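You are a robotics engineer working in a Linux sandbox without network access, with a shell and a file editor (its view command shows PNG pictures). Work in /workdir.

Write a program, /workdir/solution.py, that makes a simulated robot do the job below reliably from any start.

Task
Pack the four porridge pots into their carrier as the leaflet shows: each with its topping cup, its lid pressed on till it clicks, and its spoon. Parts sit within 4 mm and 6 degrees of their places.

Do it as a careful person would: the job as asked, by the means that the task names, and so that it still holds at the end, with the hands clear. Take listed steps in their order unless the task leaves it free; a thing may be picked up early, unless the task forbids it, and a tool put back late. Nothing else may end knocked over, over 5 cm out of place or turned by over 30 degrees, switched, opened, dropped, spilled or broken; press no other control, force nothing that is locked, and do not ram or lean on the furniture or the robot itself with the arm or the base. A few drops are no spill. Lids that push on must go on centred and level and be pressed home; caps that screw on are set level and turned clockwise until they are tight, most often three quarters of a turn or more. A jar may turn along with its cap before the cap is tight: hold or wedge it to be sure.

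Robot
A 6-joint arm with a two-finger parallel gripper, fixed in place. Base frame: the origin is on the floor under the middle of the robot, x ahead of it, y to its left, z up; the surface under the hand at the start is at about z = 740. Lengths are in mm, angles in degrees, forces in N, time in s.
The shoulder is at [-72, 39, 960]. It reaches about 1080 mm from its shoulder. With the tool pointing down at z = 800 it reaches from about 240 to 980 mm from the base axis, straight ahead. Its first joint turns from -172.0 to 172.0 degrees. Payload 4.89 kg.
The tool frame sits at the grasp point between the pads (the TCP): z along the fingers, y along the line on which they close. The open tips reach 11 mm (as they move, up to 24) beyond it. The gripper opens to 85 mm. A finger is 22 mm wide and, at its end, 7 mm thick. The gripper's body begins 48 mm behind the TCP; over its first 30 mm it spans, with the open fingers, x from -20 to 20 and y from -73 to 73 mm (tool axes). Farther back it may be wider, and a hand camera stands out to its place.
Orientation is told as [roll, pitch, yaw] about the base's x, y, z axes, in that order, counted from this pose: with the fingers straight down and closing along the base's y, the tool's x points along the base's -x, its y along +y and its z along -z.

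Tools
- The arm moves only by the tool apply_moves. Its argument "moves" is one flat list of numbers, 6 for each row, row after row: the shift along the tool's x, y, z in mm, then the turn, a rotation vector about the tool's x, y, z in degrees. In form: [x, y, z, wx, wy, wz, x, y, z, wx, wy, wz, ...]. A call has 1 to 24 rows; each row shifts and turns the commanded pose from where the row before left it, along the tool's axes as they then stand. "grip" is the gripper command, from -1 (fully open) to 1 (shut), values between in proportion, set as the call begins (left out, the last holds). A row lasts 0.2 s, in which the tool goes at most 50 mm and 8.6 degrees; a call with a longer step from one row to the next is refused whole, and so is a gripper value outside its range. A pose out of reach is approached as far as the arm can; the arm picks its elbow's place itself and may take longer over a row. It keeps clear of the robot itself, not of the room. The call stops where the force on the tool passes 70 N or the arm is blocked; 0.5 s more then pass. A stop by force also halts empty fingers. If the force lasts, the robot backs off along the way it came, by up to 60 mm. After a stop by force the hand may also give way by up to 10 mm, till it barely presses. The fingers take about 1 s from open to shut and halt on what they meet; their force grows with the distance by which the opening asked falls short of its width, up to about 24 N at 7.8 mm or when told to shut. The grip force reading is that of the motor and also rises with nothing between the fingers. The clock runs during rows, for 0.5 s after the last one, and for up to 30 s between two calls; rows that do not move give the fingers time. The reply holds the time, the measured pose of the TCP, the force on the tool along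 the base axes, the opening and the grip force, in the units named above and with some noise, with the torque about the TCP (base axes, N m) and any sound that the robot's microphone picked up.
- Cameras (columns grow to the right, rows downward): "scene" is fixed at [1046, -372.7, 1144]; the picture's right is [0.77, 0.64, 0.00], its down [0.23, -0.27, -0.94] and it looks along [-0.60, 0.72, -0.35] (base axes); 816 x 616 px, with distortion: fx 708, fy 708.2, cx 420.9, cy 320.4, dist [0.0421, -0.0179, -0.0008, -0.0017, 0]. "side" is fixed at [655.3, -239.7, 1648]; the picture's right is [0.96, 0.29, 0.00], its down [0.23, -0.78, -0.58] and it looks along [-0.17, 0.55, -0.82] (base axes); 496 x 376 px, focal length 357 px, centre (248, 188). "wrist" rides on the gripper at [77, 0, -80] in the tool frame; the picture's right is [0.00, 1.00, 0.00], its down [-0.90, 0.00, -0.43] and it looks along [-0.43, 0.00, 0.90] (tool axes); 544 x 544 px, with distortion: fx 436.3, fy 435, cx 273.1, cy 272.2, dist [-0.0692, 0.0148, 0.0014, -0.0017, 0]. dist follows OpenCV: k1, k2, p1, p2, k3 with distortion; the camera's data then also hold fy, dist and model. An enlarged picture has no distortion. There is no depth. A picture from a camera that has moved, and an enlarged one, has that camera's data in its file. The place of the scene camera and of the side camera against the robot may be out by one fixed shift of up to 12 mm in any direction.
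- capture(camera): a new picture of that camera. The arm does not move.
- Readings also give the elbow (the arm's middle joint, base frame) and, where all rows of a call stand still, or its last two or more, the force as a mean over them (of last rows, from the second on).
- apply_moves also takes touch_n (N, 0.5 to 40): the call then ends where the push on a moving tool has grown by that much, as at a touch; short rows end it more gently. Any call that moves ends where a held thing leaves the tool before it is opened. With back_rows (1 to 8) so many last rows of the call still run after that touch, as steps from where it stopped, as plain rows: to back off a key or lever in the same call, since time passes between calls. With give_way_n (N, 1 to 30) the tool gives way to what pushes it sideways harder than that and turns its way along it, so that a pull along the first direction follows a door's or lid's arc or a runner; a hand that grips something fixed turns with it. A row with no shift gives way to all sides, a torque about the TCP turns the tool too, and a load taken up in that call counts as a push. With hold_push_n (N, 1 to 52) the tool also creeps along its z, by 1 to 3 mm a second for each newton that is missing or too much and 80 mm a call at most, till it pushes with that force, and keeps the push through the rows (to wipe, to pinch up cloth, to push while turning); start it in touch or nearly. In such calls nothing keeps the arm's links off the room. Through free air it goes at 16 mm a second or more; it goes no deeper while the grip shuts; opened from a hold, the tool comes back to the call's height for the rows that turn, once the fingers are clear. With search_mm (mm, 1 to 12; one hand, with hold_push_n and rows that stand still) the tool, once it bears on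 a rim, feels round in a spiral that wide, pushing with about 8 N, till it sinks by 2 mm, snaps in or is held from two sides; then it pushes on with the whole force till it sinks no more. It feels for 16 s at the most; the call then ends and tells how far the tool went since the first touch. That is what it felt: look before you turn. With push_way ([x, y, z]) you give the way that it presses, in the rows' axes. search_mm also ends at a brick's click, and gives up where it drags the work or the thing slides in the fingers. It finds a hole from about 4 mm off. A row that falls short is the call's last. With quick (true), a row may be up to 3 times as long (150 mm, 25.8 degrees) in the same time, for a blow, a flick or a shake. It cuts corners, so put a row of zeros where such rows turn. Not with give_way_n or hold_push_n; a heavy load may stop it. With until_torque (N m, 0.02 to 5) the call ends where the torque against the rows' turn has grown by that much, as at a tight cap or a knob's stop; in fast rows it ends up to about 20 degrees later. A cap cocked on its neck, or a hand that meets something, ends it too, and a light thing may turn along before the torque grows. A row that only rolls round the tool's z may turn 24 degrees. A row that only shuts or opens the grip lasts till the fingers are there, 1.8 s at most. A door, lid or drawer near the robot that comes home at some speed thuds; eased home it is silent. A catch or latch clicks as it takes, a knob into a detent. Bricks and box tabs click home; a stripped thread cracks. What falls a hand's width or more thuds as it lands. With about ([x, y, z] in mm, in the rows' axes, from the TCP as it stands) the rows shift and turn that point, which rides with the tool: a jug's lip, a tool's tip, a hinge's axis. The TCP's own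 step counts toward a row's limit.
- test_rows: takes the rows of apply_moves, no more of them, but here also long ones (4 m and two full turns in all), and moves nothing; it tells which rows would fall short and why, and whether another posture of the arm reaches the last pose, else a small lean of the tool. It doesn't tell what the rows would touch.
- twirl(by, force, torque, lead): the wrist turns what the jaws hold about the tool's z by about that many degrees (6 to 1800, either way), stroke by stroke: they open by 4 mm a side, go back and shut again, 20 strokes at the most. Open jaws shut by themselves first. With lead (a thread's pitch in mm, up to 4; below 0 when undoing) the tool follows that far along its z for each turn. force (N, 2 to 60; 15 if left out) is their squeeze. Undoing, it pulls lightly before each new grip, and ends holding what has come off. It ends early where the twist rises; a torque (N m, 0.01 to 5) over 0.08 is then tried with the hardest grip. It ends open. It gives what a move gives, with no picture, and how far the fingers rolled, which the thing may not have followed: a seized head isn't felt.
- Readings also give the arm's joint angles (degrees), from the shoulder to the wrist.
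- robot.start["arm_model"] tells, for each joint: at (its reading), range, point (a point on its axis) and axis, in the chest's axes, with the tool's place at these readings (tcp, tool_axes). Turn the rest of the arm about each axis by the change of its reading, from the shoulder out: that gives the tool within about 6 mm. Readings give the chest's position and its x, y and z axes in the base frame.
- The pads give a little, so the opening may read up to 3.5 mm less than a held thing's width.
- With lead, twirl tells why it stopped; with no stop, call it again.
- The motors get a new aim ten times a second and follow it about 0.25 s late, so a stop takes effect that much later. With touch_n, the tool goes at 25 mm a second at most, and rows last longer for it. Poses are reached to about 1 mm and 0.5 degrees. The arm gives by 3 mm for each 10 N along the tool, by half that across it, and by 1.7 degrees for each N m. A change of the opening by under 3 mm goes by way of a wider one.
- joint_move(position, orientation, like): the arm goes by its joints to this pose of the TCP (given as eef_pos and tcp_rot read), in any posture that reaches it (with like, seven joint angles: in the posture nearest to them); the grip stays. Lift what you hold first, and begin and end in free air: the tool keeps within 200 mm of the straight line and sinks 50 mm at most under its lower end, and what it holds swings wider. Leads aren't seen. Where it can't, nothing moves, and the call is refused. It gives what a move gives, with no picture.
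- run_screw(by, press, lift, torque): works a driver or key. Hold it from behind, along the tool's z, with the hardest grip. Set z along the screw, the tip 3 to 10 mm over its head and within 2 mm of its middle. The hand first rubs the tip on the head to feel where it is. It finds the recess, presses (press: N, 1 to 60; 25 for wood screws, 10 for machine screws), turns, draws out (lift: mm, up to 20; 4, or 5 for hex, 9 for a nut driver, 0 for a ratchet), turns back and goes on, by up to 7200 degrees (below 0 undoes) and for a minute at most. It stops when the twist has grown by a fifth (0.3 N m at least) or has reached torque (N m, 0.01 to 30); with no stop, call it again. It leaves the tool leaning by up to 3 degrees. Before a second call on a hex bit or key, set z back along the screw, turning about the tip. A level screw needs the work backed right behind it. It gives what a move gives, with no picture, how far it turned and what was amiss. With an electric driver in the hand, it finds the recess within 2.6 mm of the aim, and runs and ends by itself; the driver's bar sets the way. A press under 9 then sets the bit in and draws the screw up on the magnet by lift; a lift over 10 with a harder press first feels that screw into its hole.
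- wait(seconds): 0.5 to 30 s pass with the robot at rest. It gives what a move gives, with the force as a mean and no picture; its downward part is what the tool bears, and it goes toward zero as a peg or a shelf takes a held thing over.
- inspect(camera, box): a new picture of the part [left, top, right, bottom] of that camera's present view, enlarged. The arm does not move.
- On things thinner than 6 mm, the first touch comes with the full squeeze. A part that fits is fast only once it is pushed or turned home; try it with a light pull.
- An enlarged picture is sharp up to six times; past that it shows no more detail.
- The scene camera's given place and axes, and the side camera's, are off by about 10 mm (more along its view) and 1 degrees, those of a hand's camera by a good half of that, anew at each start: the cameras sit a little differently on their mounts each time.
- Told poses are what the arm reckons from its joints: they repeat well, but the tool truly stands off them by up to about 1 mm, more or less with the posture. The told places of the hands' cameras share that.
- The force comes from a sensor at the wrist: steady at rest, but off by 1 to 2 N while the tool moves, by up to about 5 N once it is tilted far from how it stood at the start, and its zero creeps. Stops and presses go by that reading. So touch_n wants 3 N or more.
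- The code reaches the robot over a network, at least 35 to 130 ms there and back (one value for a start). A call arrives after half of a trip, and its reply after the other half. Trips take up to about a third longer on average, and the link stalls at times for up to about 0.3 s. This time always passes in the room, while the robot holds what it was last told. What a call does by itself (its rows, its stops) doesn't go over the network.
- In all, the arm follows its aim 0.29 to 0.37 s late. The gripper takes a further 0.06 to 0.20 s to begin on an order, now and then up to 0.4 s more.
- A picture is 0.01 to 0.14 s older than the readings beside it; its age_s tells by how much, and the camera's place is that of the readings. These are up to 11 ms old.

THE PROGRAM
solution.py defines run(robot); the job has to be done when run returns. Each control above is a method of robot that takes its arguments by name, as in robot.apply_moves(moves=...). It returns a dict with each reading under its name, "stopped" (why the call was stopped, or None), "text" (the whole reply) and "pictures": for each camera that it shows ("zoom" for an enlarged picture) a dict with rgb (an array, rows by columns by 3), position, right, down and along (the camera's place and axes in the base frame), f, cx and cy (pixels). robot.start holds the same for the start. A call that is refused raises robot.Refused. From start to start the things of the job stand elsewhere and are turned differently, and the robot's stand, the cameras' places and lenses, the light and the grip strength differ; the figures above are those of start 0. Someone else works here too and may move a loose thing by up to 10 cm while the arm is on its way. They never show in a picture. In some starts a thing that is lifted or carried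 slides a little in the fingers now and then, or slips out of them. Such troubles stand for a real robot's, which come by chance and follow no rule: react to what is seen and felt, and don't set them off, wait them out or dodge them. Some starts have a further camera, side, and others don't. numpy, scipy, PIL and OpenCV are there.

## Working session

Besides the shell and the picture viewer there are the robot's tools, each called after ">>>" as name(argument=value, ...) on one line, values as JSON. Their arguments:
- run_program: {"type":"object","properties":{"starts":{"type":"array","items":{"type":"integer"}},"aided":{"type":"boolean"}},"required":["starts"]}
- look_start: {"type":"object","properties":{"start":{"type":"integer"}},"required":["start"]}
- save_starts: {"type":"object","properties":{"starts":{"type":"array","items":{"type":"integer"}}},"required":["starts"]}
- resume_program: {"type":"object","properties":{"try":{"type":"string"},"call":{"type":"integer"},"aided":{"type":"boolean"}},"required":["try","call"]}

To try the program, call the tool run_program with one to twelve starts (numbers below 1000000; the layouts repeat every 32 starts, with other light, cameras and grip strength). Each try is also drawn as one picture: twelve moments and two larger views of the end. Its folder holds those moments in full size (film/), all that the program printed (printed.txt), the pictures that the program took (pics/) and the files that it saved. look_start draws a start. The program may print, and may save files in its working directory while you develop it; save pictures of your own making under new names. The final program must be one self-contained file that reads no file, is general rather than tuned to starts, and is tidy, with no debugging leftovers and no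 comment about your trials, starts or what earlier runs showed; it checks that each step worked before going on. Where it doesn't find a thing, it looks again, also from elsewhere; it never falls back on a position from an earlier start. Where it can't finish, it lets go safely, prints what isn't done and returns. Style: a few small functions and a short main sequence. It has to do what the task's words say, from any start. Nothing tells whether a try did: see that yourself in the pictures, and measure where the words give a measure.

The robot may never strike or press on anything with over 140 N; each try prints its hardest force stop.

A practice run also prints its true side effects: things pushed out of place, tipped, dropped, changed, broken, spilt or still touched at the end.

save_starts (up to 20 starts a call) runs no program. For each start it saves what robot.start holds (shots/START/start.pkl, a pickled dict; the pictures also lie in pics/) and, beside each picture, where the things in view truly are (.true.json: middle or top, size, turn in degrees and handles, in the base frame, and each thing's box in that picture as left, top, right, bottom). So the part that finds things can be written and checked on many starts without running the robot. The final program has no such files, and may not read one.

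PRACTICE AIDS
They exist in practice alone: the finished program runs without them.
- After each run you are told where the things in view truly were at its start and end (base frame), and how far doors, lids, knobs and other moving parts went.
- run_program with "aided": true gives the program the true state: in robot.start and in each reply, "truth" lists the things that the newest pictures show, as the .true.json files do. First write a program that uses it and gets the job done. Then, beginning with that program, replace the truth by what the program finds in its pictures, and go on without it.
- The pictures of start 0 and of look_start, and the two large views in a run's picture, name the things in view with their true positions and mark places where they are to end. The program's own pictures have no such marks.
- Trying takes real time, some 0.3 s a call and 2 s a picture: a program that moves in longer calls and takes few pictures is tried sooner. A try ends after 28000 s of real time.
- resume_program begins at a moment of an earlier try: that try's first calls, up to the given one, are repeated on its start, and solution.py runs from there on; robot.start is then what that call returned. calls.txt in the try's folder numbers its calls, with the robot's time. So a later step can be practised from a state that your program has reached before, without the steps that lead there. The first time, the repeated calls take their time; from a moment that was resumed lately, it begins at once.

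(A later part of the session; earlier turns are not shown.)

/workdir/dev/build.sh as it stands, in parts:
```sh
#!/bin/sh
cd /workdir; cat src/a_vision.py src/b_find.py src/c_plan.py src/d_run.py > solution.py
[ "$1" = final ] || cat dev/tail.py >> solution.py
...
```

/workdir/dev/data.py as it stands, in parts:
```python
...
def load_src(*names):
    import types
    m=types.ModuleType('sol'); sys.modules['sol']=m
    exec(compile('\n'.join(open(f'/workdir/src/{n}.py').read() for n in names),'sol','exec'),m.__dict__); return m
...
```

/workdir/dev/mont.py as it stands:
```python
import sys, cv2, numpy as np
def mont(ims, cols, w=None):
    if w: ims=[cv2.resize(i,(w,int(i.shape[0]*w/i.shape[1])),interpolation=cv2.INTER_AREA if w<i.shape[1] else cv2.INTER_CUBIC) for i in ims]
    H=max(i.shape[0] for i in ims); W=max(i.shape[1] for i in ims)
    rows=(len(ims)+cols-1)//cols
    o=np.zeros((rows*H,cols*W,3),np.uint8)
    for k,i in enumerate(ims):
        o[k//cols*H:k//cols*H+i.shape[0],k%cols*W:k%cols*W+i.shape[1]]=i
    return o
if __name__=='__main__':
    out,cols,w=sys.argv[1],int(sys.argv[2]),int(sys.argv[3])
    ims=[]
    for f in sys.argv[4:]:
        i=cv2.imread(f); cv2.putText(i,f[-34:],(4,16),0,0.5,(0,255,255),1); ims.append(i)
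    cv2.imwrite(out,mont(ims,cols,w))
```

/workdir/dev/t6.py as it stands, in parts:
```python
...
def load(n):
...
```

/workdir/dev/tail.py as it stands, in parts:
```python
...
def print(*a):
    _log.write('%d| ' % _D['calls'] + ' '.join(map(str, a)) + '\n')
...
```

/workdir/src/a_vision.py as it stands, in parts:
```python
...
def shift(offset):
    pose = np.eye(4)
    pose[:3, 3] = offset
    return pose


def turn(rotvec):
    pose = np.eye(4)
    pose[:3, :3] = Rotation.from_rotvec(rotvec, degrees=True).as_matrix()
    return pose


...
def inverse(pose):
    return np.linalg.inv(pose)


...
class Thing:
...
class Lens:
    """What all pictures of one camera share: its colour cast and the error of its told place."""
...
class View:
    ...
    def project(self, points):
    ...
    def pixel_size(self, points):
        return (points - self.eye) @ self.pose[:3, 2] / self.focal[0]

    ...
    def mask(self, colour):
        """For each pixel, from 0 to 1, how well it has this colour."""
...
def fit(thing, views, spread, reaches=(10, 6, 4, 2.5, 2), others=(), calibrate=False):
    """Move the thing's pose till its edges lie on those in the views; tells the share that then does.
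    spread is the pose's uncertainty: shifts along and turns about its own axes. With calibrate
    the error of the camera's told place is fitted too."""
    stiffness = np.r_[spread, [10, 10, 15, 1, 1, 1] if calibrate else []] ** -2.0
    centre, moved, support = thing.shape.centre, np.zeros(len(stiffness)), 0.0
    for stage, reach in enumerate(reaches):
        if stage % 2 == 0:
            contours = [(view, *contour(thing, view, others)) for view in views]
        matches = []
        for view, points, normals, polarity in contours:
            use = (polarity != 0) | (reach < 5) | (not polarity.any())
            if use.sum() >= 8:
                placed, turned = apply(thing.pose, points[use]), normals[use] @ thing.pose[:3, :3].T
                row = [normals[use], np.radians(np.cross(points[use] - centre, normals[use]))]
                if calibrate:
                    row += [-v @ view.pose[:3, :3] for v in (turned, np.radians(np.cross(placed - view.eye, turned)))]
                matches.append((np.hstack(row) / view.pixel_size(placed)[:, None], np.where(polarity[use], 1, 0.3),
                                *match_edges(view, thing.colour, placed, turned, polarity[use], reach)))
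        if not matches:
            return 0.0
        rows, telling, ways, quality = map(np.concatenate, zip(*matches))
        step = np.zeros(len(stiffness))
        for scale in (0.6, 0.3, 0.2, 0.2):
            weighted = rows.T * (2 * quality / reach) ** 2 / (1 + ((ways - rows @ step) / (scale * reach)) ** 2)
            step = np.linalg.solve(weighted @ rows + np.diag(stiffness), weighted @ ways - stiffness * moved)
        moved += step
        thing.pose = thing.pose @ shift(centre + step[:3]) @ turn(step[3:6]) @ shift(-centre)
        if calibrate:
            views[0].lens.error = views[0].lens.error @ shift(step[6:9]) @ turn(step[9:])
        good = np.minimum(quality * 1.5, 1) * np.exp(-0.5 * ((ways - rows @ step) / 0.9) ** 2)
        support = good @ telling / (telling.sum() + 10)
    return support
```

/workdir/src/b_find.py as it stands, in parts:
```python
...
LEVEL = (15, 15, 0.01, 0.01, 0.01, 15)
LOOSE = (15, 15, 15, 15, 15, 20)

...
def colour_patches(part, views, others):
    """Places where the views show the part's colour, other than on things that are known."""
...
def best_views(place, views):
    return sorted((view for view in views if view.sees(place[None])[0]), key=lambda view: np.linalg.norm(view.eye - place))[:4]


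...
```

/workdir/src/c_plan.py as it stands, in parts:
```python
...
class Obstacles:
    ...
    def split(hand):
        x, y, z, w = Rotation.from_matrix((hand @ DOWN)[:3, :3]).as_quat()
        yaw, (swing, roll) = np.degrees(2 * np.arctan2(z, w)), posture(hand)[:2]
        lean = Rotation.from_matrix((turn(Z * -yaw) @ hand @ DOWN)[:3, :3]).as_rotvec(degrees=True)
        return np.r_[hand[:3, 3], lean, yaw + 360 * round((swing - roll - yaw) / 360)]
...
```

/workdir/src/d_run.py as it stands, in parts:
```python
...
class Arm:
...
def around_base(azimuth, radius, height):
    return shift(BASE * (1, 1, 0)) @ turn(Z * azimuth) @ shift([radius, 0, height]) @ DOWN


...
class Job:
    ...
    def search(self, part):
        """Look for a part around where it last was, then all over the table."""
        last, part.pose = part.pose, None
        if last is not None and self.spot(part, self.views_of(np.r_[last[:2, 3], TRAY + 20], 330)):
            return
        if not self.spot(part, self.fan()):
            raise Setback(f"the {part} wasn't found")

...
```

View /workdir/view/b.png

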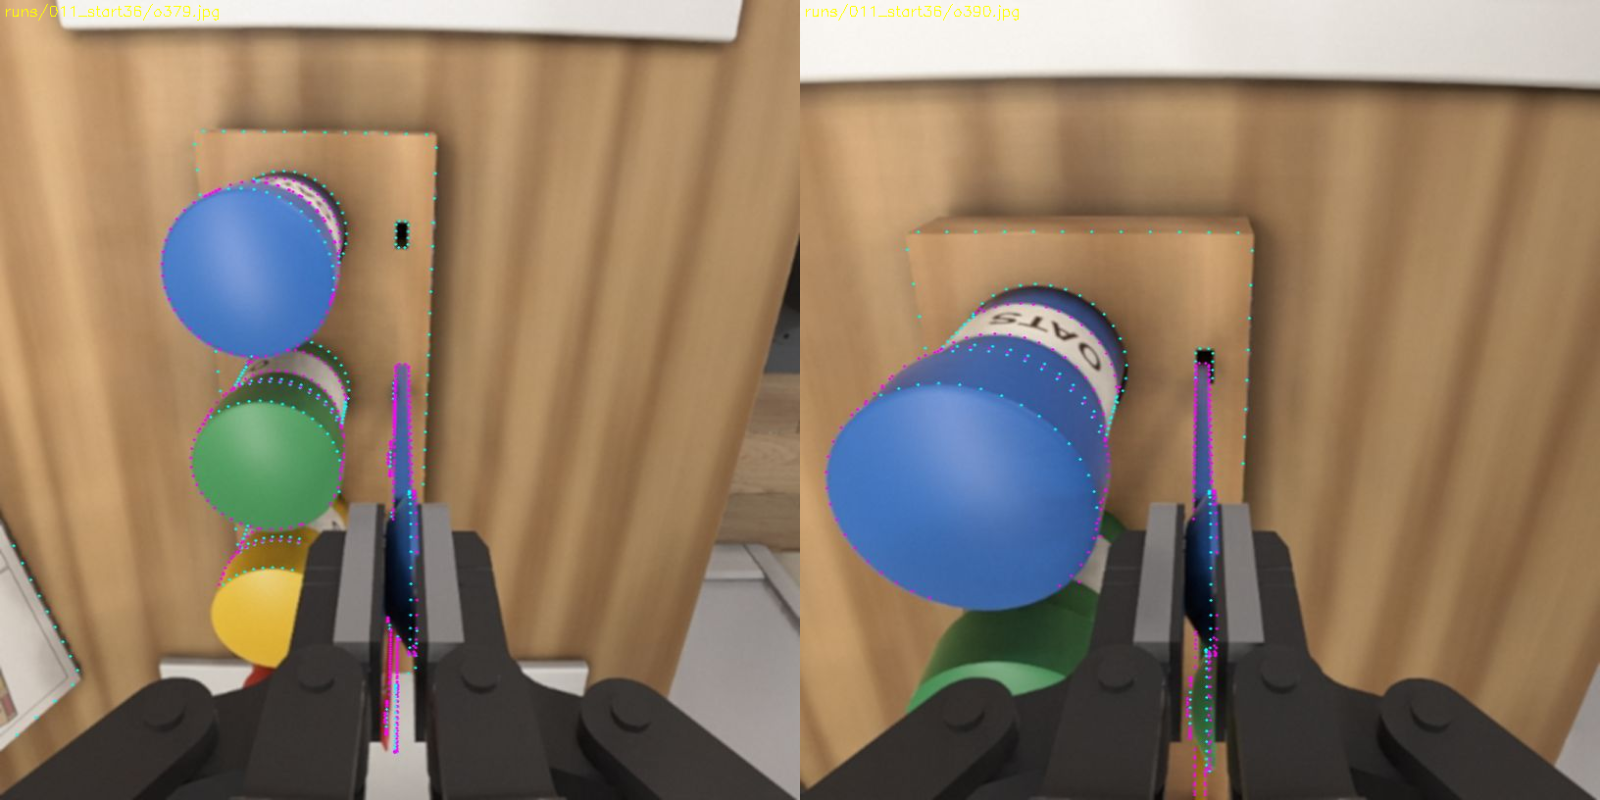

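```bash
cd /workdir && cat dev/data.py dev/t5.py; ls runs/011_start36/pics | sed -n '5,16p'; cat runs/011_start36/pics/002_wrist.json 2>/dev/null | head -c 900
```

```text
import pickle,glob,sys,numpy as np,cv2
sys.path.insert(0,'/workdir/dev')
from mont import mont
def load_src(*names):
    import types
    m=types.ModuleType('sol'); sys.modules['sol']=m
    exec(compile('\n'.join(open(f'/workdir/src/{n}.py').read() for n in names),'sol','exec'),m.__dict__); return m
def hand_of(S,r):
    p=S.shift(r['eef_pos']); p[:3,:3]=S.Rotation.from_euler('xyz',r['tcp_rot'],degrees=True).as_matrix()@np.diag([-1.,1,-1]); return p
def survey(S,f):
    st,out=pickle.load(open(f,'rb'))
    lens=S.Lens(S.white_balance([o['pic'] for o in out]))
    T=list(st['truth'])
    for o in out:
        for t in o['truth']:
            if not any(u['name']==t['name'] and np.linalg.norm(np.array(u['centre'])-t['centre'])<5 for u in T): T.append(t)
    return st,T,[S.View(o['pic'],lens,hand_of(S,o['move']),o['move']['width']) for o in out]
def draw(S,view,things,k=2,box=None):
    im=cv2.resize(view.rgb[...,::-1].copy(),None,fx=k,fy=k,interpolation=cv2.INTER_CUBIC)
    im[cv2.resize(view.free,None,fx=k,fy=k)<.5]//=2
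    for t in things:
        if t.pose is None: continue
        P,N,pol=S.contour(t,view,[o for o in things if o is not t and o.pose is not None])
        if not len(P): continue
        for (u,v),p in zip(view.project(S.apply(t.pose,P)),pol):
            cv2.circle(im,(int((u+.5)*k*16-8),int((v+.5)*k*16-8)),14,(255,0,255) if p else (255,255,0),-1,cv2.LINE_AA,4)
    return im
def calibrated(S,n):
    st,T,V=survey(S,f'/workdir/runs/009_start{n}/data.pkl'); t=[t for t in T if 'carrier' in t['name']][0]
    c=S.Thing(S.CARRIER,None,S.shift([*t['centre'][:2],740])@S.turn(S.Z*t['yaw']))
    S.fit(c,V[-2:],[20,20,.01,.01,.01,5],(24,16,12,8,6,4),calibrate=True)
    S.fit(c,V,[20,20,.01,.01,.01,5],(6,4,3,2,2),calibrate=True)
    return st,T,V,c
STARTS=(32,33,34,37,39,40,41,42,43,44,47,48)
from data import *
import time
S=load_src('a_vision','b_find'); np.set_printoptions(suppress=True,precision=1,linewidth=200)
def run(n,show=False):
    st,T,V=survey(S,f'/workdir/runs/009_start{n}/data.pkl'); t0=time.time()
    c=S.Thing(S.CARRIER); q=S.calibrate(c,V); t=[t for t in T if 'carrier' in t['name']][0]
    L=S.Thing(S.LEAFLET,None,S.find_marked(S.LEAFLET,[d[0] for d in S.DAYS],V))
    out='%d cal %.2f %s leaflet %s %.1fs '%(n,q,c.middle[:2]-t['centre'][:2],L.pose is not None and '%.2f'%S.fit(L,V,S.LEVEL,(2,)),time.time()-t0)
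    known=[c]+([L] if L.pose is not None else [])
    parts=[S.Thing(S.POT,d[0]) for d in S.DAYS]+[S.Thing(S.PLAIN_CUP if d[1] in('banana','chocolate') else S.CUP,d[1]) for d in S.DAYS]+[S.Thing(k,d[0]) for k in (S.LID,S.SPOON) for d in S.DAYS]
    for p in parts:
        p.pose=S.find_part(p,V,known)
        if p.pose is None: out+=f'[{p} NONE] '; continue
        q=S.fit(p.at(p.pose),S.best_views(p.middle,V),S.LOOSE,(2,),known); known.append(p)
        if str(p)=='blue lid': continue
        t=min([t for t in T if p.shape.name==t['name'].split()[-1]],key=lambda t:np.linalg.norm(p.middle-t['centre']))
        e=np.linalg.norm(p.middle-t['centre']); dt=S.angle(p.pose[:3,2],S.Z)-t['tilt']
        if p.shape is S.SPOON: dt=(S.heading(p.pose[:3,0])-t['yaw']+180)%360-180
        if e>3 or abs(dt)>5 or q<.52: out+='[%s %.2f %.1f %.0f] '%(p,q,e,dt)
    if show: cv2.imwrite('/workdir/view/a.png',mont([draw(S,V[k],known) for k in show],2,900))
    return out+'%.0fs'%(time.time()-t0)
if __name__=='__main__':
    if len(sys.argv)>1: print(run(int(sys.argv[1]),[int(k) for k in sys.argv[2:]]))
    else:
        from multiprocessing import Pool
        for o in Pool(2).imap(run,STARTS): print(o)
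000_wrist.json
000_wrist.png
002_wrist.json
002_wrist.png
005_wrist.json
005_wrist.png
007_wrist.json
007_wrist.png
011_wrist.json
011_wrist.png
014_wrist.json
014_wrist.png
{"position": [366.5, 373.9, 1150.3], "right": [-0.7754, 0.6314, 0.0035], "down": [0.5711, 0.6989, 0.4306], "along": [0.2694, 0.3359, -0.9026], "f": 436.3, "cx": 273.1, "cy": 272.2, "fy": 435.0, "dist": [-0.0692, 0.0148, 0.0014, -0.0017, 0], "model": "radial", "age_s": 0.015}
```

```bash
cd /workdir && cat >> dev/data.py <<'EOF'
def replay(S,folder):
    """views of a dev run, each with .n (call), .truth, .things"""
    import json,os
    looks=pickle.load(open(f'{folder}/looks.pkl','rb'))
    files=[f for f in sorted(glob.glob(f'{folder}/pics/*_wrist.png'),key=lambda f:int(os.path.basename(f).split('_')[0]))][1:]
    lens=S.Lens(looks[-1]['tint']); lens.error=looks[-1]['error']
    def get(n):
        k=[l['n'] for l in looks].index(n); l=looks[k]
        pic=json.load(open(files[k][:-3]+'json')); pic['rgb']=cv2.imread(files[k])[...,::-1].copy()
        v=S.View(pic,lens,l['hand'],l['opening']); v.n=n; v.truth=l['truth']; v.things=l['things']; return v
    return [l['n'] for l in looks],get
def thing_named(S,name,pose=None):
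    c,s=name.split(); sh=getattr(S,s.upper())
    if c in('banana','chocolate'): sh=S.PLAIN_CUP
    return S.Thing(sh,None if c=='None' else c,pose)
def things_of(S,v): return [thing_named(S,n,p) for n,p in v.things]
EOF
cat > dev/t13.py <<'EOF'
from data import *
S=load_src('a_vision','b_find'); np.set_printoptions(suppress=True,precision=1,linewidth=200)
ns,get=replay(S,'/workdir/runs/011_start36'); print(ns[:16])
V=[get(n) for n in ns if n<=24]
others=things_of(S,get(27))
cup=thing_named(S,'hazelnut cup',S.shift([208,651,750]))
print(S.colour_patches(cup,V,others))
B=S.best_views(cup.middle,V); print([v.n for v in B]); print(S.fit(cup,B,S.LOOSE,(5,4,3,2),others),cup.middle)
ims=[]
for v in B+[get(142)]:
    u,w=v.project(cup.middle).astype(int); sl=np.s_[max(w-70,0):w+70,max(u-70,0):u+70]
    ims.append(cv2.resize(v.rgb[sl][...,::-1],(400,400),interpolation=cv2.INTER_CUBIC)); ims.append(cv2.resize(cv2.cvtColor(v.mask('hazelnut')[sl],cv2.COLOR_GRAY2BGR),(400,400)))
cv2.imwrite('/workdir/view/a.png',mont(ims,4,400))
EOF
cd dev && python3 t13.py
```

```text
[2, 4, 6, 9, 11, 13, 15, 18, 20, 22, 24, 27, 29, 34, 37, 43]
[array([494. , 513.5, 764. ]), array([431.3, 577.2, 764. ]), array([675.6, 404.5, 764. ]), array([562.2, 439.8, 764. ]), array([614.4, 389.5, 764. ]), array([215.4, 644.9, 764. ]), array([ 48.1, 607.2, 764. ]), array([518.8, 465.3, 764. ]), array([866.7, -15.1, 764. ])]
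[18]
0.634798148425987 [206.6 658.4 744.7]
```

View /workdir/view/a.png

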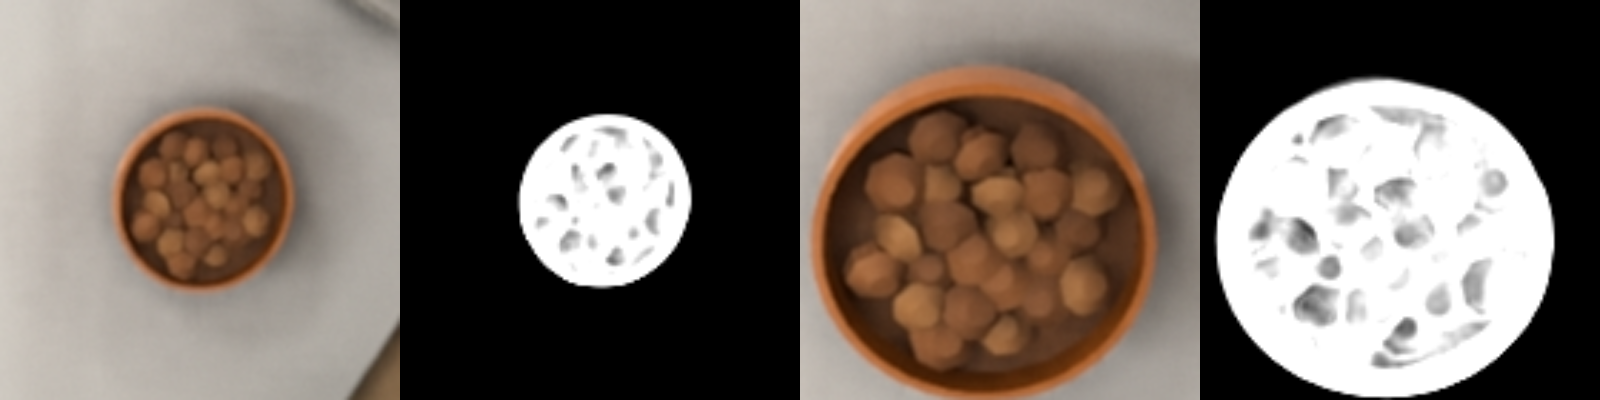

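```bash
cd /workdir && python3 - <<'EOF'
import re
p='src/a_vision.py'; s=open(p).read()
s=s.replace('''    the error of the camera's told place is fitted too."""
    stiffness = np.r_[spread, [10, 10, 15, 1, 1, 1] if calibrate else []] ** -2.0''','''    the error of the camera's told place is fitted too. The last unknown is how far (px) the colour bleeds."""
    stiffness = np.r_[spread, [10, 10, 15, 1, 1, 1] if calibrate else [], 0.6] ** -2.0''')
s=s.replace('''                matches.append((np.hstack(row) / view.pixel_size(placed)[:, None], np.where(polarity[use], 1, 0.3),
''','''                matches.append((np.c_[np.hstack(row) / view.pixel_size(placed)[:, None], polarity[use]], np.where(polarity[use], 1, 0.3),
''')
s=s.replace("        moved += step\n","        moved[:-1] += step[:-1]\n").replace("turn(step[9:])","turn(step[9:12])")
open(p,'w').write(s)
p='src/b_find.py'; s=open(p).read()
s=s.replace("LOOSE = (15, 15, 15, 15, 15, 20)","LOOSE = (6, 6, 6, 15, 15, 20)")
open(p,'w').write(s)
EOF
cd dev; python3 t13.py | tail -1; python3 t5.py; cat t6.py | head -30
```

```text
0.5987044368730147 [208.  653.6 759.4]
32 cal 0.94 [ 0.9 -0.8] leaflet 0.80 2.0s 7s
33 cal 0.95 [ 0.8 -0.5] leaflet 0.73 2.1s 7s
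34 cal 0.92 [-0.1 -0.6] leaflet 0.79 2.1s [chocolate cup 0.62 1.8 6] 12s
37 cal 0.94 [-0.6 -0.8] leaflet 0.74 1.9s 11s
39 cal 0.96 [-0.4  0.4] leaflet 0.80 2.1s 11s
40 cal 0.93 [0.8 0.6] leaflet 0.78 2.0s 12s
41 cal 0.90 [-1.4  1.1] leaflet 0.80 1.9s 11s
42 cal 0.95 [0.2 0.6] leaflet 0.79 2.2s 7s
43 cal 0.92 [-0.2  0.4] leaflet 0.77 2.2s [chocolate cup 0.77 5.2 -1] 13s
44 cal 0.95 [ 0.  -0.3] leaflet 0.72 2.1s 7s
47 cal 0.93 [0.2 1.1] leaflet 0.78 2.2s [chocolate cup 0.69 2.7 6] 13s
48 cal 0.93 [-0.   1.5] leaflet 0.73 1.7s [raspberry cup 0.65 1.2 -11] 14s
from data import *
S=load_src('a_vision','b_find'); np.set_printoptions(suppress=True,precision=2,linewidth=200)
def load(n):
    st,out=pickle.load(open(f'/workdir/runs/010_start{n}/data.pkl','rb'))
    lens=S.Lens(S.white_balance([o['pic'] for o in out]))
    V=[S.View(o['pic'],lens,hand_of(S,o['move']),85) for o in out]
    c=S.Thing(S.CARRIER); print('cal',S.calibrate(c,V[:3]),lens.error[:3,3])
    G=[]
    for k in range(3,len(out),4):
        t=out[k]['tag']; name=t['name'].split()
        shape={'pot':S.POT,'cup':S.PLAIN_CUP if name[0] in('banana','chocolate') else S.CUP,'lid':S.LID,'spoon':S.SPOON}[name[-1]]
        for v in V[k:k+4]: v.cover_fingers()
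        ZV=[S.View(o['zoom'],lens,hand_of(S,o['move']),85) for o in out[k:k+4]]
        p=S.Thing(shape,name[0],S.shift([*t['centre'][:2],round(t['foot_top_z'][0],-1)])@S.turn(S.Z*t['yaw']))
        if name[-1]!='cup': p.colour=max([d[0] for d in S.DAYS],key=lambda c:sum(S.sample(v.mask(c),v.project(p.hull)).sum() for v in V[k:k+4]))
        G.append((p,V[k:k+4],ZV,t))
    return G
if __name__=='__main__':
  ims=[]
  for n in (36,41):
    for p,V,ZV,t in load(n):
        q=S.fit(p,V,S.LOOSE); pv=[]
        for v in V:
            d=p.at(p.pose); qq=S.fit(d,[v],S.LOOSE); pv.append('%.2f %s %.1f'%(qq,(d.middle-p.middle).round(1),S.angle(d.pose[:3,2],S.Z)))
        print(p,'%.2f'%q,p.middle-t['centre'],'%.2f'%p.pose[2,3],'%.1f'%S.angle(p.pose[:3,2],S.Z),'|',' | '.join(pv))
        if n==36 and p.colour not in('raspberry',): ims+=[draw(S,v,[p],1) for v in ZV[:3]]
  print(ZV[0].rgb.shape)
  cv2.imwrite('/workdir/view/a.png',mont(ims[:3]+ims[3:6]+ims[6:9]+ims[12:15],4,500))
```

```bash
cd /workdir && python3 - <<'EOF'
import json,glob,numpy as np
for n in range(32):
    T=[]
    for f in glob.glob(f'shots/{n}/**/*.true.json',recursive=True):
        d=json.load(open(f)); d=d if isinstance(d,list) else d.get('things',d)
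        T+=d
    P=np.array([t['centre'] for t in T if t['name'].split()[-1] in('pot','cup','lid','spoon')])-[60,0,0]
    c=[t for t in T if 'carrier' in t['name']][0]; C=np.array(c['centre'])-[60,0,0]
    az=np.degrees(np.arctan2(P[:,1],P[:,0])); r=np.hypot(P[:,0],P[:,1]); a=np.degrees(np.arctan2(C[1],C[0]))
    print(n,'car az %.0f r %.0f yaw-az %.0f'%(a,np.hypot(*C[:2]),(c['yaw']-a+180)%360-180),'az %.0f..%.0f r %.0f..%.0f'%(az.min()-a,az.max()-a,r.min(),r.max()))
EOF
```

```text
0 car az 49 r 623 yaw-az 170 az -46..36 r 460..890
1 car az 47 r 768 yaw-az 2 az -37..30 r 635..1017
2 car az 48 r 728 yaw-az -26 az -29..35 r 568..976
3 car az 58 r 760 yaw-az -103 az -31..30 r 567..1027
4 car az 47 r 641 yaw-az -92 az -38..42 r 499..871
5 car az 51 r 694 yaw-az -96 az -33..40 r 528..1021
6 car az 55 r 701 yaw-az -100 az -33..37 r 509..974
7 car az 46 r 661 yaw-az -171 az -33..36 r 525..924
8 car az 59 r 706 yaw-az -100 az -33..31 r 526..935
9 car az 47 r 576 yaw-az -6 az -42..35 r 488..904
10 car az 48 r 584 yaw-az -174 az -37..49 r 423..881
11 car az 51 r 632 yaw-az -97 az -48..34 r 480..897
12 car az 40 r 773 yaw-az -176 az -32..38 r 620..1019
13 car az 43 r 653 yaw-az -91 az -44..40 r 443..899
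14 car az 51 r 683 yaw-az 89 az -43..35 r 496..878
15 car az 56 r 652 yaw-az -101 az -42..36 r 495..844
16 car az 47 r 741 yaw-az -92 az -31..36 r 597..964
17 car az 41 r 680 yaw-az 178 az -40..38 r 536..955
18 car az 55 r 701 yaw-az -100 az -33..32 r 506..953
19 car az 54 r 756 yaw-az -102 az -37..31 r 565..974
20 car az 50 r 744 yaw-az -95 az -39..39 r 596..1013
21 car az 60 r 663 yaw-az -105 az -38..39 r 477..952
22 car az 61 r 619 yaw-az -103 az -45..38 r 391..939
23 car az 46 r 760 yaw-az -91 az -38..38 r 574..942
24 car az 58 r 533 yaw-az 91 az -44..34 r 497..961
25 car az 57 r 603 yaw-az -102 az -39..37 r 455..910
26 car az -22 r 752 yaw-az -112 az -37..31 r 531..979
27 car az 47 r 648 yaw-az 178 az -43..41 r 574..940
28 car az 51 r 645 yaw-az -96 az -40..35 r 431..907
29 car az 42 r 641 yaw-az -87 az -42..39 r 422..874
30 car az 39 r 703 yaw-az 2 az -33..38 r 594..1050
31 car az 57 r 582 yaw-az -93 az -42..40 r 434..901
```

```bash
cd /workdir && cat src/a_vision.py src/b_find.py src/c_plan.py src/d_run.py > solution.py && cat >> solution.py <<'EOF'

def run(robot):
    arm = Arm(robot); f = open('log.txt', 'w')
    for az in (-60, 10, 45, 75, 100):
        for z in (790, 900, 1000, 1070):
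            out = []
            for yaw in (0, 90, -90, 160):
                radii = np.arange(520, 240, -20)
                poses = [around_base(az, r, z) @ turn(Z * -yaw) for r in radii]
                steps = [inverse(a) @ b for a, b in zip([arm.hand, *poses], poses)]
                rows = np.array([[*s[:3, 3], *Rotation.from_matrix(s[:3, :3]).as_rotvec(degrees=True)] for s in steps])
                try: t = robot.test_rows(moves=rows.ravel().tolist())['text']
                except robot.Refused as e: t = str(e)
                f.write('%d %d %d %s\n' % (az, z, yaw, t.replace('\n', ' ')[:260]))
    f.close()
EOF
```

```text
(no output)
```

>>> run_program(starts=[36], aided=true)

```text
start 36: the program ran to its end; ended at 5 s after 80 calls; force stops 0; side effects: none; picture: runs/012_start36/film.png
truly, at the start (base frame, mm): pot carrier middle [499.0, 467.0, 756.0], turned -45.0 degrees; porridge pot middle [74.0, 598.0, 782.0], turned -124.0 degrees; hazelnut cup middle [208.0, 651.0, 764.0], turned 52.0 degrees; porridge spoon middle [213.0, 535.0, 804.0], turned -45.0 degrees; porridge pot middle [409.0, 798.0, 782.0], turned -28.0 degrees; chocolate cup middle [664.0, 295.0, 764.0], turned 20.0 degrees; porridge spoon middle [142.0, 606.0, 804.0], turned -45.0 degrees; porridge pot middle [184.0, 782.0, 787.0], turned -128.0 degrees; raspberry cup middle [472.0, 659.0, 754.0], turned 49.0 degrees; porridge spoon middle [573.0, 159.0, 804.0], turned -45.0 degrees; porridge pot middle [349.0, 482.0, 782.0], turned 133.0 degrees; banana cup middle [383.0, 381.0, 754.0], turned 42.0 degrees; porridge spoon middle [644.0, 89.0, 804.0], turned -45.0 degrees; pot lid middle [713.0, 401.0, 756.0], turned 116.0 degrees; pot lid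 middle [800.0, 273.0, 760.0], turned -125.0 degrees; pot lid middle [870.0, 167.0, 750.0], turned 155.0 degrees
truly, at the end (base frame, mm): pot carrier middle [499.0, 467.0, 756.0], turned -45.0 degrees; porridge pot middle [74.0, 598.0, 782.0], turned -124.0 degrees; hazelnut cup middle [208.0, 651.0, 764.0], turned 52.0 degrees; porridge spoon middle [213.0, 535.0, 804.0], turned -45.0 degrees; porridge pot middle [409.0, 798.0, 782.0], turned -28.0 degrees; chocolate cup middle [664.0, 295.0, 764.0], turned 20.0 degrees; porridge spoon middle [142.0, 606.0, 804.0], turned -45.0 degrees; porridge pot middle [184.0, 782.0, 787.0], turned -128.0 degrees; raspberry cup middle [472.0, 659.0, 754.0], turned 49.0 degrees; porridge spoon middle [573.0, 159.0, 804.0], turned -45.0 degrees; porridge pot middle [349.0, 482.0, 782.0], turned 133.0 degrees; banana cup middle [383.0, 381.0, 754.0], turned 42.0 degrees; porridge spoon middle [644.0, 89.0, 804.0], turned -45.0 degrees; pot lid middle [713.0, 401.0, 756.0], turned 116.0 degrees; pot lid middle [800.0, 273.0, 760.0], turned -125.0 degrees; pot lid middle [870.0, 167.0, 750.0], turned 155.0 degrees
```

```bash
cd /workdir && head -3 runs/012_start36/log.txt; python3 - <<'EOF'
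import re
for l in open('/workdir/runs/012_start36/log.txt'):
    a=l.split(); m=re.search(r'rows? (\d+)[^(]*\(?([^;]*)',l)
    print(*a[:3], (520-20*(int(m.group(1))-1), m.group(2)[-22:]) if m else 'ok', end=' | ' if a[2]!='160' else '\n')
EOF
```

```text
-60 790 0 would fall short: row 14 (row 14: the arm would meet the robot's body; short by 9.0 mm and 0.0 degrees; no clear posture reaches the last pose from here; it does with the tool turned by [4.0, 14.0, 0.0] degrees about the base axes)
-60 790 90 would fall short: row 14 (row 14: the arm would meet the robot's body; short by 18.0 mm and 0.0 degrees; no clear posture reaches the last pose from here; it does with the tool turned by [26.0, 15.0, 0.0] degrees about the base axes)
-60 790 -90 would fall short: row 14 (row 14: the arm would meet the robot's body; short by 18.0 mm and 0.0 degrees; no clear posture reaches the last pose from here; it does with the tool turned by [26.0, 15.0, 0.0] degrees about the base axes)
-60 790 0 (260, " meet the robot's body") | -60 790 90 (260, " meet the robot's body") | -60 790 -90 (260, " meet the robot's body") | -60 790 160 (460, '(1 is at the shoulder)')
-60 900 0 ok | -60 900 90 ok | -60 900 -90 ok | -60 900 160 (460, '(1 is at the shoulder)')
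-60 1000 0 ok | -60 1000 90 ok | -60 1000 -90 ok | -60 1000 160 (460, '(1 is at the shoulder)')
-60 1070 0 ok | -60 1070 90 ok | -60 1070 -90 ok | -60 1070 160 (460, '(1 is at the shoulder)')
10 790 0 (260, " meet the robot's body") | 10 790 90 (260, " meet the robot's body") | 10 790 -90 (260, " meet the robot's body") | 10 790 160 (460, '(1 is at the shoulder)')
10 900 0 ok | 10 900 90 ok | 10 900 -90 ok | 10 900 160 (460, '(1 is at the shoulder)')
10 1000 0 ok | 10 1000 90 ok | 10 1000 -90 ok | 10 1000 160 (460, '(1 is at the shoulder)')
10 1070 0 ok | 10 1070 90 ok | 10 1070 -90 ok | 10 1070 160 (460, '(1 is at the shoulder)')
45 790 0 (260, " meet the robot's body") | 45 790 90 (260, " meet the robot's body") | 45 790 -90 (260, " meet the robot's body") | 45 790 160 (520, '(1 is at the shoulder)')
45 900 0 ok | 45 900 90 ok | 45 900 -90 ok | 45 900 160 (520, '(1 is at the shoulder)')
45 1000 0 ok | 45 1000 90 ok | 45 1000 -90 ok | 45 1000 160 (520, '(1 is at the shoulder)')
45 1070 0 ok | 45 1070 90 ok | 45 1070 -90 ok | 45 1070 160 (520, '(1 is at the shoulder)')
75 790 0 (260, " meet the robot's body") | 75 790 90 (260, " meet the robot's body") | 75 790 -90 (260, " meet the robot's body") | 75 790 160 (520, '(1 is at the shoulder)')
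75 900 0 (320, " meet the robot's body") | 75 900 90 (320, " meet the robot's body") | 75 900 -90 (320, " meet the robot's body") | 75 900 160 (520, '(1 is at the shoulder)')
75 1000 0 (360, " meet the robot's body") | 75 1000 90 (360, " meet the robot's body") | 75 1000 -90 (360, " meet the robot's body") | 75 1000 160 (520, '(1 is at the shoulder)')
75 1070 0 (380, " meet the robot's body") | 75 1070 90 (380, " meet the robot's body") | 75 1070 -90 (380, " meet the robot's body") | 75 1070 160 (520, '(1 is at the shoulder)')
100 790 0 (260, " meet the robot's body") | 100 790 90 (520, '(1 is at the shoulder)') | 100 790 -90 (260, " meet the robot's body") | 100 790 160 (520, '(1 is at the shoulder)')
100 900 0 (320, " meet the robot's body") | 100 900 90 (520, '(1 is at the shoulder)') | 100 900 -90 (320, " meet the robot's body") | 100 900 160 (520, '(1 is at the shoulder)')
100 1000 0 (520, " meet the robot's body") | 100 1000 90 (520, " meet the robot's body") | 100 1000 -90 (520, " meet the robot's body") | 100 1000 160 (520, " meet the robot's body")
100 1070 0 (520, " meet the robot's body") | 100 1070 90 (520, " meet the robot's body") | 100 1070 -90 (520, " meet the robot's body") | 100 1070 160 (520, " meet the robot's body")
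```

```bash
cd /workdir && cat src/a_vision.py src/b_find.py src/c_plan.py src/d_run.py > solution.py && cat >> solution.py <<'EOF'

def run(robot):
    arm = Arm(robot); f = open('log.txt', 'w')
    for az in (55, 60, 65, 70, 75, 80, 85, 90, 95, 100, 105, 110, 120):
        for z in (790, 860, 930, 1000, 1070):
            radii = np.arange(740, 260, -20)
            poses = [around_base(az, r, z) for r in radii]
            steps = [inverse(a) @ b for a, b in zip([arm.hand, *poses], poses)]
            rows = np.array([[*s[:3, 3], *Rotation.from_matrix(s[:3, :3]).as_rotvec(degrees=True)] for s in steps])
            try: t = robot.test_rows(moves=rows.ravel().tolist())['text']
            except robot.Refused as e: t = str(e)
            f.write('%d %d %s\n' % (az, z, t.replace('\n', ' ')[:260]))
    f.close()
EOF
python3 - <<'EOF'
import pickle
for n in (0,4,9,22,26):
    s=pickle.load(open(f'/workdir/shots/{n}/start.pkl','rb')); print(n,s['chest position'],s['eef_pos'],[ (j['point']) for j in s['arm_model']['joints']][:3] if 'joints' in s['arm_model'] else s['arm_model'])
EOF
```

```text
0 [0.3, -0.1, 959.9] [94.1, 588.5, 1063.6] {'at': [73.52, 11.97, 0.0, 88.35, 100.35, 89.98, 73.56], 'range': [[-170.0, 170.0], [-95.0, 112.0], [0.0, 0.0], [2.0, 164.0], [-66.0, 273.0], [-170.0, 170.0], [-175.0, 175.0]], 'point': [[60.0, 0.0, 0.0], [-72.3, 39.1, 0.0], [-72.3, 39.1, 0.0], [78.3, 86.5, 415.8], [187.7, 456.3, 345.6], [65.9, 492.3, 345.6], [94.2, 588.3, 245.6]], 'axis': [[0.0, 0.0, 1.0], [-0.9589, 0.2836, 0.0], [0.0, 0.0, 0.0], [-0.9589, 0.2836, 0.0], [0.9589, -0.2836, 0.0], [-0.2836, -0.9589, -0.0006], [-0.0001, 0.0007, -1.0]], 'slides': [False, False, False, False, False, False, False], 'tcp': [94.2, 588.4, 103.6], 'tool_axes': [[-1.0, 0.0007, 0.0001], [0.0007, 1.0, 0.0007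], [-0.0001, 0.0007, -1.0]]}
4 [-0.2, 0.0, 960.0] [233.7, 422.6, 1043.9] {'at': [50.57, -5.85, 0.0, 110.17, 104.38, 89.96, 50.55], 'range': [[-170.0, 170.0], [-95.0, 112.0], [0.0, 0.0], [2.0, 164.0], [-66.0, 273.0], [-170.0, 170.0], [-175.0, 175.0]], 'point': [[60.0, 0.0, 0.0], [-46.6, 87.6, 0.0], [-46.6, 87.6, 0.0], [27.1, -29.0, 422.8], [268.3, 264.4, 325.9], [170.2, 345.0, 325.9], [233.7, 422.4, 226.0]], 'axis': [[0.0, 0.0, 1.0], [-0.7724, 0.6351, 0.0], [0.0, 0.0, 0.0], [-0.7724, 0.6351, 0.0], [0.7724, -0.6351, 0.0], [-0.6351, -0.7724, -0.0012], [0.0002, 0.0014, -1.0]], 'slides': [False, False, False, False, False, False, False], 'tcp': [233.7, 422.6, 83.9], 'tool_axes': [[-1.0, -0.0005, -0.0002], [-0.0005, 1.0, 0.0014], [0.0002, 0.0014, -1.0]]}
9 [0.0, 0.1, 960.0] [455.5, 334.3, 1015.2] {'at': [25.18, 3.94, 0.0, 104.9, 108.84, 89.97, 25.15], 'range': [[-170.0, 170.0], [-95.0, 112.0], [0.0, 0.0], [2.0, 164.0], [-66.0, 273.0], [-170.0, 170.0], [-175.0, 175.0]], 'point': [[60.0, 0.0, 0.0], [1.3, 124.9, 0.0], [1.3, 124.9, 0.0], [83.5, 18.8, 424.0], [419.2, 176.6, 297.4], [365.2, 291.6, 297.4], [455.6, 334.2, 197.4]], 'axis': [[0.0, 0.0, 1.0], [-0.4255, 0.9049, 0.0], [0.0, 0.0, 0.0], [-0.4255, 0.9049, 0.0], [0.4255, -0.9049, 0.0], [-0.9049, -0.4255, 0.0002], [-0.0004, 0.0004, -1.0]], 'slides': [False, False, False, False, False, False, False], 'tcp': [455.6, 334.2, 55.3], 'tool_axes': [[-1.0, -0.0005, 0.0004], [-0.0005, 1.0, 0.0004], [-0.0004, 0.0004, -1.0]]}
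22 [-0.0, -0.0, 959.9] [-53.9, 460.8, 1077.4] {'at': [87.39, -4.32, 0.0, 103.83, 99.64, 89.81, 87.44], 'range': [[-170.0, 170.0], [-95.0, 112.0], [0.0, 0.0], [2.0, 164.0], [-66.0, 273.0], [-170.0, 170.0], [-175.0, 175.0]], 'point': [[60.0, 0.0, 0.0], [-77.9, 6.3, 0.0], [-77.9, 6.3, 0.0], [51.6, -31.6, 423.8], [69.2, 354.6, 359.0], [-57.7, 360.4, 359.0], [-53.5, 460.5, 259.2]], 'axis': [[0.0, 0.0, 1.0], [-0.999, 0.0455, 0.0], [0.0, 0.0, 0.0], [-0.999, 0.0455, 0.0], [0.999, -0.0455, 0.0], [-0.0455, -0.999, -0.0022], [-0.0032, 0.0024, -1.0]], 'slides': [False, False, False, False, False, False, False], 'tcp': [-53.9, 460.8, 117.2], 'tool_axes': [[-1.0, 0.0009, 0.0032], [0.0009, 1.0, 0.0024], [-0.0032, 0.0024, -1.0]]}
26 [-0.1, -0.2, 960.0] [255.9, -357.5, 1015.2] {'at': [-80.45, -12.01, 0.0, 119.6, 107.55, 90.02, -80.45], 'range': [[-170.0, 170.0], [-95.0, 112.0], [0.0, 0.0], [2.0, 164.0], [-66.0, 273.0], [-170.0, 170.0], [-175.0, 175.0]], 'point': [[60.0, 0.0, 0.0], [196.1, 22.9, 0.0], [196.1, 22.9, 0.0], [52.2, 88.4, 415.7], [114.2, -280.1, 297.2], [239.5, -259.0, 297.2], [256.0, -357.6, 197.2]], 'axis': [[0.0, 0.0, 1.0], [0.9861, 0.166, 0.0], [0.0, 0.0, 0.0], [0.9861, 0.166, 0.0], [-0.9861, -0.166, 0.0], [-0.166, 0.9861, 0.0006], [-0.0004, 0.0006, -1.0]], 'slides': [False, False, False, False, False, False, False], 'tcp': [256.0, -357.5, 55.1], 'tool_axes': [[-1.0, -0.0001, 0.0004], [-0.0001, 1.0, 0.0006], [-0.0004, 0.0006, -1.0]]}
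```

>>> run_program(starts=[36], aided=true)

```text
start 36: the program ran to its end; ended at 4 s after 65 calls; force stops 0; side effects: none; picture: runs/013_start36/film.png
truly, at the start (base frame, mm): pot carrier middle [499.0, 467.0, 756.0], turned -45.0 degrees; porridge pot middle [74.0, 598.0, 782.0], turned -124.0 degrees; hazelnut cup middle [208.0, 651.0, 764.0], turned 52.0 degrees; porridge spoon middle [213.0, 535.0, 804.0], turned -45.0 degrees; porridge pot middle [409.0, 798.0, 782.0], turned -28.0 degrees; chocolate cup middle [664.0, 295.0, 764.0], turned 20.0 degrees; porridge spoon middle [142.0, 606.0, 804.0], turned -45.0 degrees; porridge pot middle [184.0, 782.0, 787.0], turned -128.0 degrees; raspberry cup middle [472.0, 659.0, 754.0], turned 49.0 degrees; porridge spoon middle [573.0, 159.0, 804.0], turned -45.0 degrees; porridge pot middle [349.0, 482.0, 782.0], turned 133.0 degrees; banana cup middle [383.0, 381.0, 754.0], turned 42.0 degrees; porridge spoon middle [644.0, 89.0, 804.0], turned -45.0 degrees; pot lid middle [713.0, 401.0, 756.0], turned 116.0 degrees; pot lid middle [800.0, 273.0, 760.0], turned -125.0 degrees; pot lid middle [870.0, 167.0, 750.0], turned 155.0 degrees
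truly, at the end (base frame, mm): pot carrier middle [499.0, 467.0, 756.0], turned -45.0 degrees; porridge pot middle [74.0, 598.0, 782.0], turned -124.0 degrees; hazelnut cup middle [208.0, 651.0, 764.0], turned 52.0 degrees; porridge spoon middle [213.0, 535.0, 804.0], turned -45.0 degrees; porridge pot middle [409.0, 798.0, 782.0], turned -28.0 degrees; chocolate cup middle [664.0, 295.0, 764.0], turned 20.0 degrees; porridge spoon middle [142.0, 606.0, 804.0], turned -45.0 degrees; porridge pot middle [184.0, 782.0, 787.0], turned -128.0 degrees; raspberry cup middle [472.0, 659.0, 754.0], turned 49.0 degrees; porridge spoon middle [573.0, 159.0, 804.0], turned -45.0 degrees; porridge pot middle [349.0, 482.0, 782.0], turned 133.0 degrees; banana cup middle [383.0, 381.0, 754.0], turned 42.0 degrees; porridge spoon middle [644.0, 89.0, 804.0], turned -45.0 degrees; pot lid middle [713.0, 401.0, 756.0], turned 116.0 degrees; pot lid middle [800.0, 273.0, 760.0], turned -125.0 degrees; pot lid middle [870.0, 167.0, 750.0], turned 155.0 degrees
```

View /workdir/runs/011_start36/film/03_105s.png

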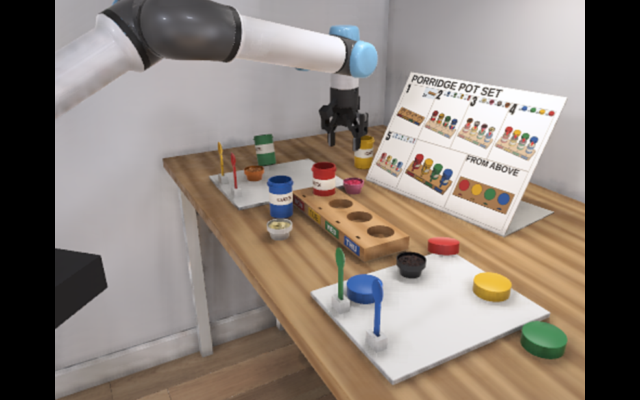

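```bash
cd /workdir && python3 - <<'EOF'
import re
for l in open('/workdir/runs/013_start36/log.txt'):
    a=l.split(); m=re.search(r'rows? (\d+)[^(]*\(?([^;]*)',l)
    print(*a[:2], (740-20*(int(m.group(1))-1), m.group(2)[-6:]) if m else 'ok', end=' | ' if a[1]!='1070' else '\n')
EOF
grep "^90 1070" runs/013_start36/log.txt; cat > /tmp/q.py <<'EOF'
import pickle,glob
for n in range(32):
    s=pickle.load(open(f'/workdir/shots/{n}/start.pkl','rb')); print(n,[round(x) for x in s['joint angles'][:4]],end='; ')
EOF
python3 /tmp/q.py
```

```text
55 790 ok | 55 860 ok | 55 930 ok | 55 1000 ok | 55 1070 ok
60 790 ok | 60 860 ok | 60 930 (300, 's body') | 60 1000 (340, 's body') | 60 1070 (360, 's body')
65 790 ok | 65 860 ok | 65 930 (320, 's body') | 65 1000 (360, 's body') | 65 1070 (380, 's body')
70 790 ok | 70 860 (280, 's body') | 70 930 (320, 's body') | 70 1000 (360, 's body') | 70 1070 (380, 's body')
75 790 ok | 75 860 (280, 's body') | 75 930 (340, 's body') | 75 1000 (360, 's body') | 75 1070 (380, 's body')
80 790 ok | 80 860 (280, 's body') | 80 930 (340, 's body') | 80 1000 (360, 's body') | 80 1070 (380, 's body')
85 790 ok | 85 860 (280, 's body') | 85 930 (340, 's body') | 85 1000 (360, 's body') | 85 1070 (380, 's body')
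90 790 ok | 90 860 (280, 's body') | 90 930 (340, 's body') | 90 1000 (360, 's body') | 90 1070 (380, 's body')
95 790 ok | 95 860 (280, 's body') | 95 930 (340, 's body') | 95 1000 (360, 's body') | 95 1070 (380, 's body')
100 790 ok | 100 860 (280, 's body') | 100 930 (340, 's body') | 100 1000 (380, 's body') | 100 1070 (400, 's body')
105 790 ok | 105 860 (300, 's body') | 105 930 (360, 's body') | 105 1000 (400, 's body') | 105 1070 (420, 's body')
110 790 ok | 110 860 (320, 's body') | 110 930 (360, 's body') | 110 1000 (400, 's body') | 110 1070 (420, 's body')
120 790 ok | 120 860 (740, 's body') | 120 930 (740, 's body') | 120 1000 (740, 's body') | 120 1070 (740, 's body')
90 1070 would fall short: row 19, 20, 21, 22, 23, 24 (row 19: the arm would meet the robot's body; short by 10.0 mm and 0.0 degrees; another posture of the arm reaches the last pose)
0 [74, 12, 0, 88]; 1 [-7, 0, 0, 102]; 2 [35, 13, 0, 92]; 3 [71, 13, 0, 96]; 4 [51, -6, 0, 110]; 5 [68, -1, 0, 111]; 6 [33, 0, 0, 108]; 7 [-1, 0, 0, 101]; 8 [19, 8, 0, 92]; 9 [25, 4, 0, 105]; 10 [82, 10, 0, 100]; 11 [75, 14, 0, 83]; 12 [66, -1, 0, 104]; 13 [-2, 2, 0, 95]; 14 [14, 5, 0, 98]; 15 [-7, 0, 0, 101]; 16 [59, 12, 0, 91]; 17 [61, -10, 0, 118]; 18 [12, -13, 0, 120]; 19 [18, 6, 0, 94]; 20 [-12, 7, 0, 104]; 21 [32, 14, 0, 91]; 22 [87, -4, 0, 104]; 23 [-16, 0, 0, 101]; 24 [82, 6, 0, 93]; 25 [79, 13, 0, 85]; 26 [-80, -12, 0, 120]; 27 [-13, 9, 0, 95]; 28 [64, -2, 0, 110]; 29 [60, 5, 0, 95]; 30 [57, 2, 0, 100]; 31 [84, 4, 0, 99]; 
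```

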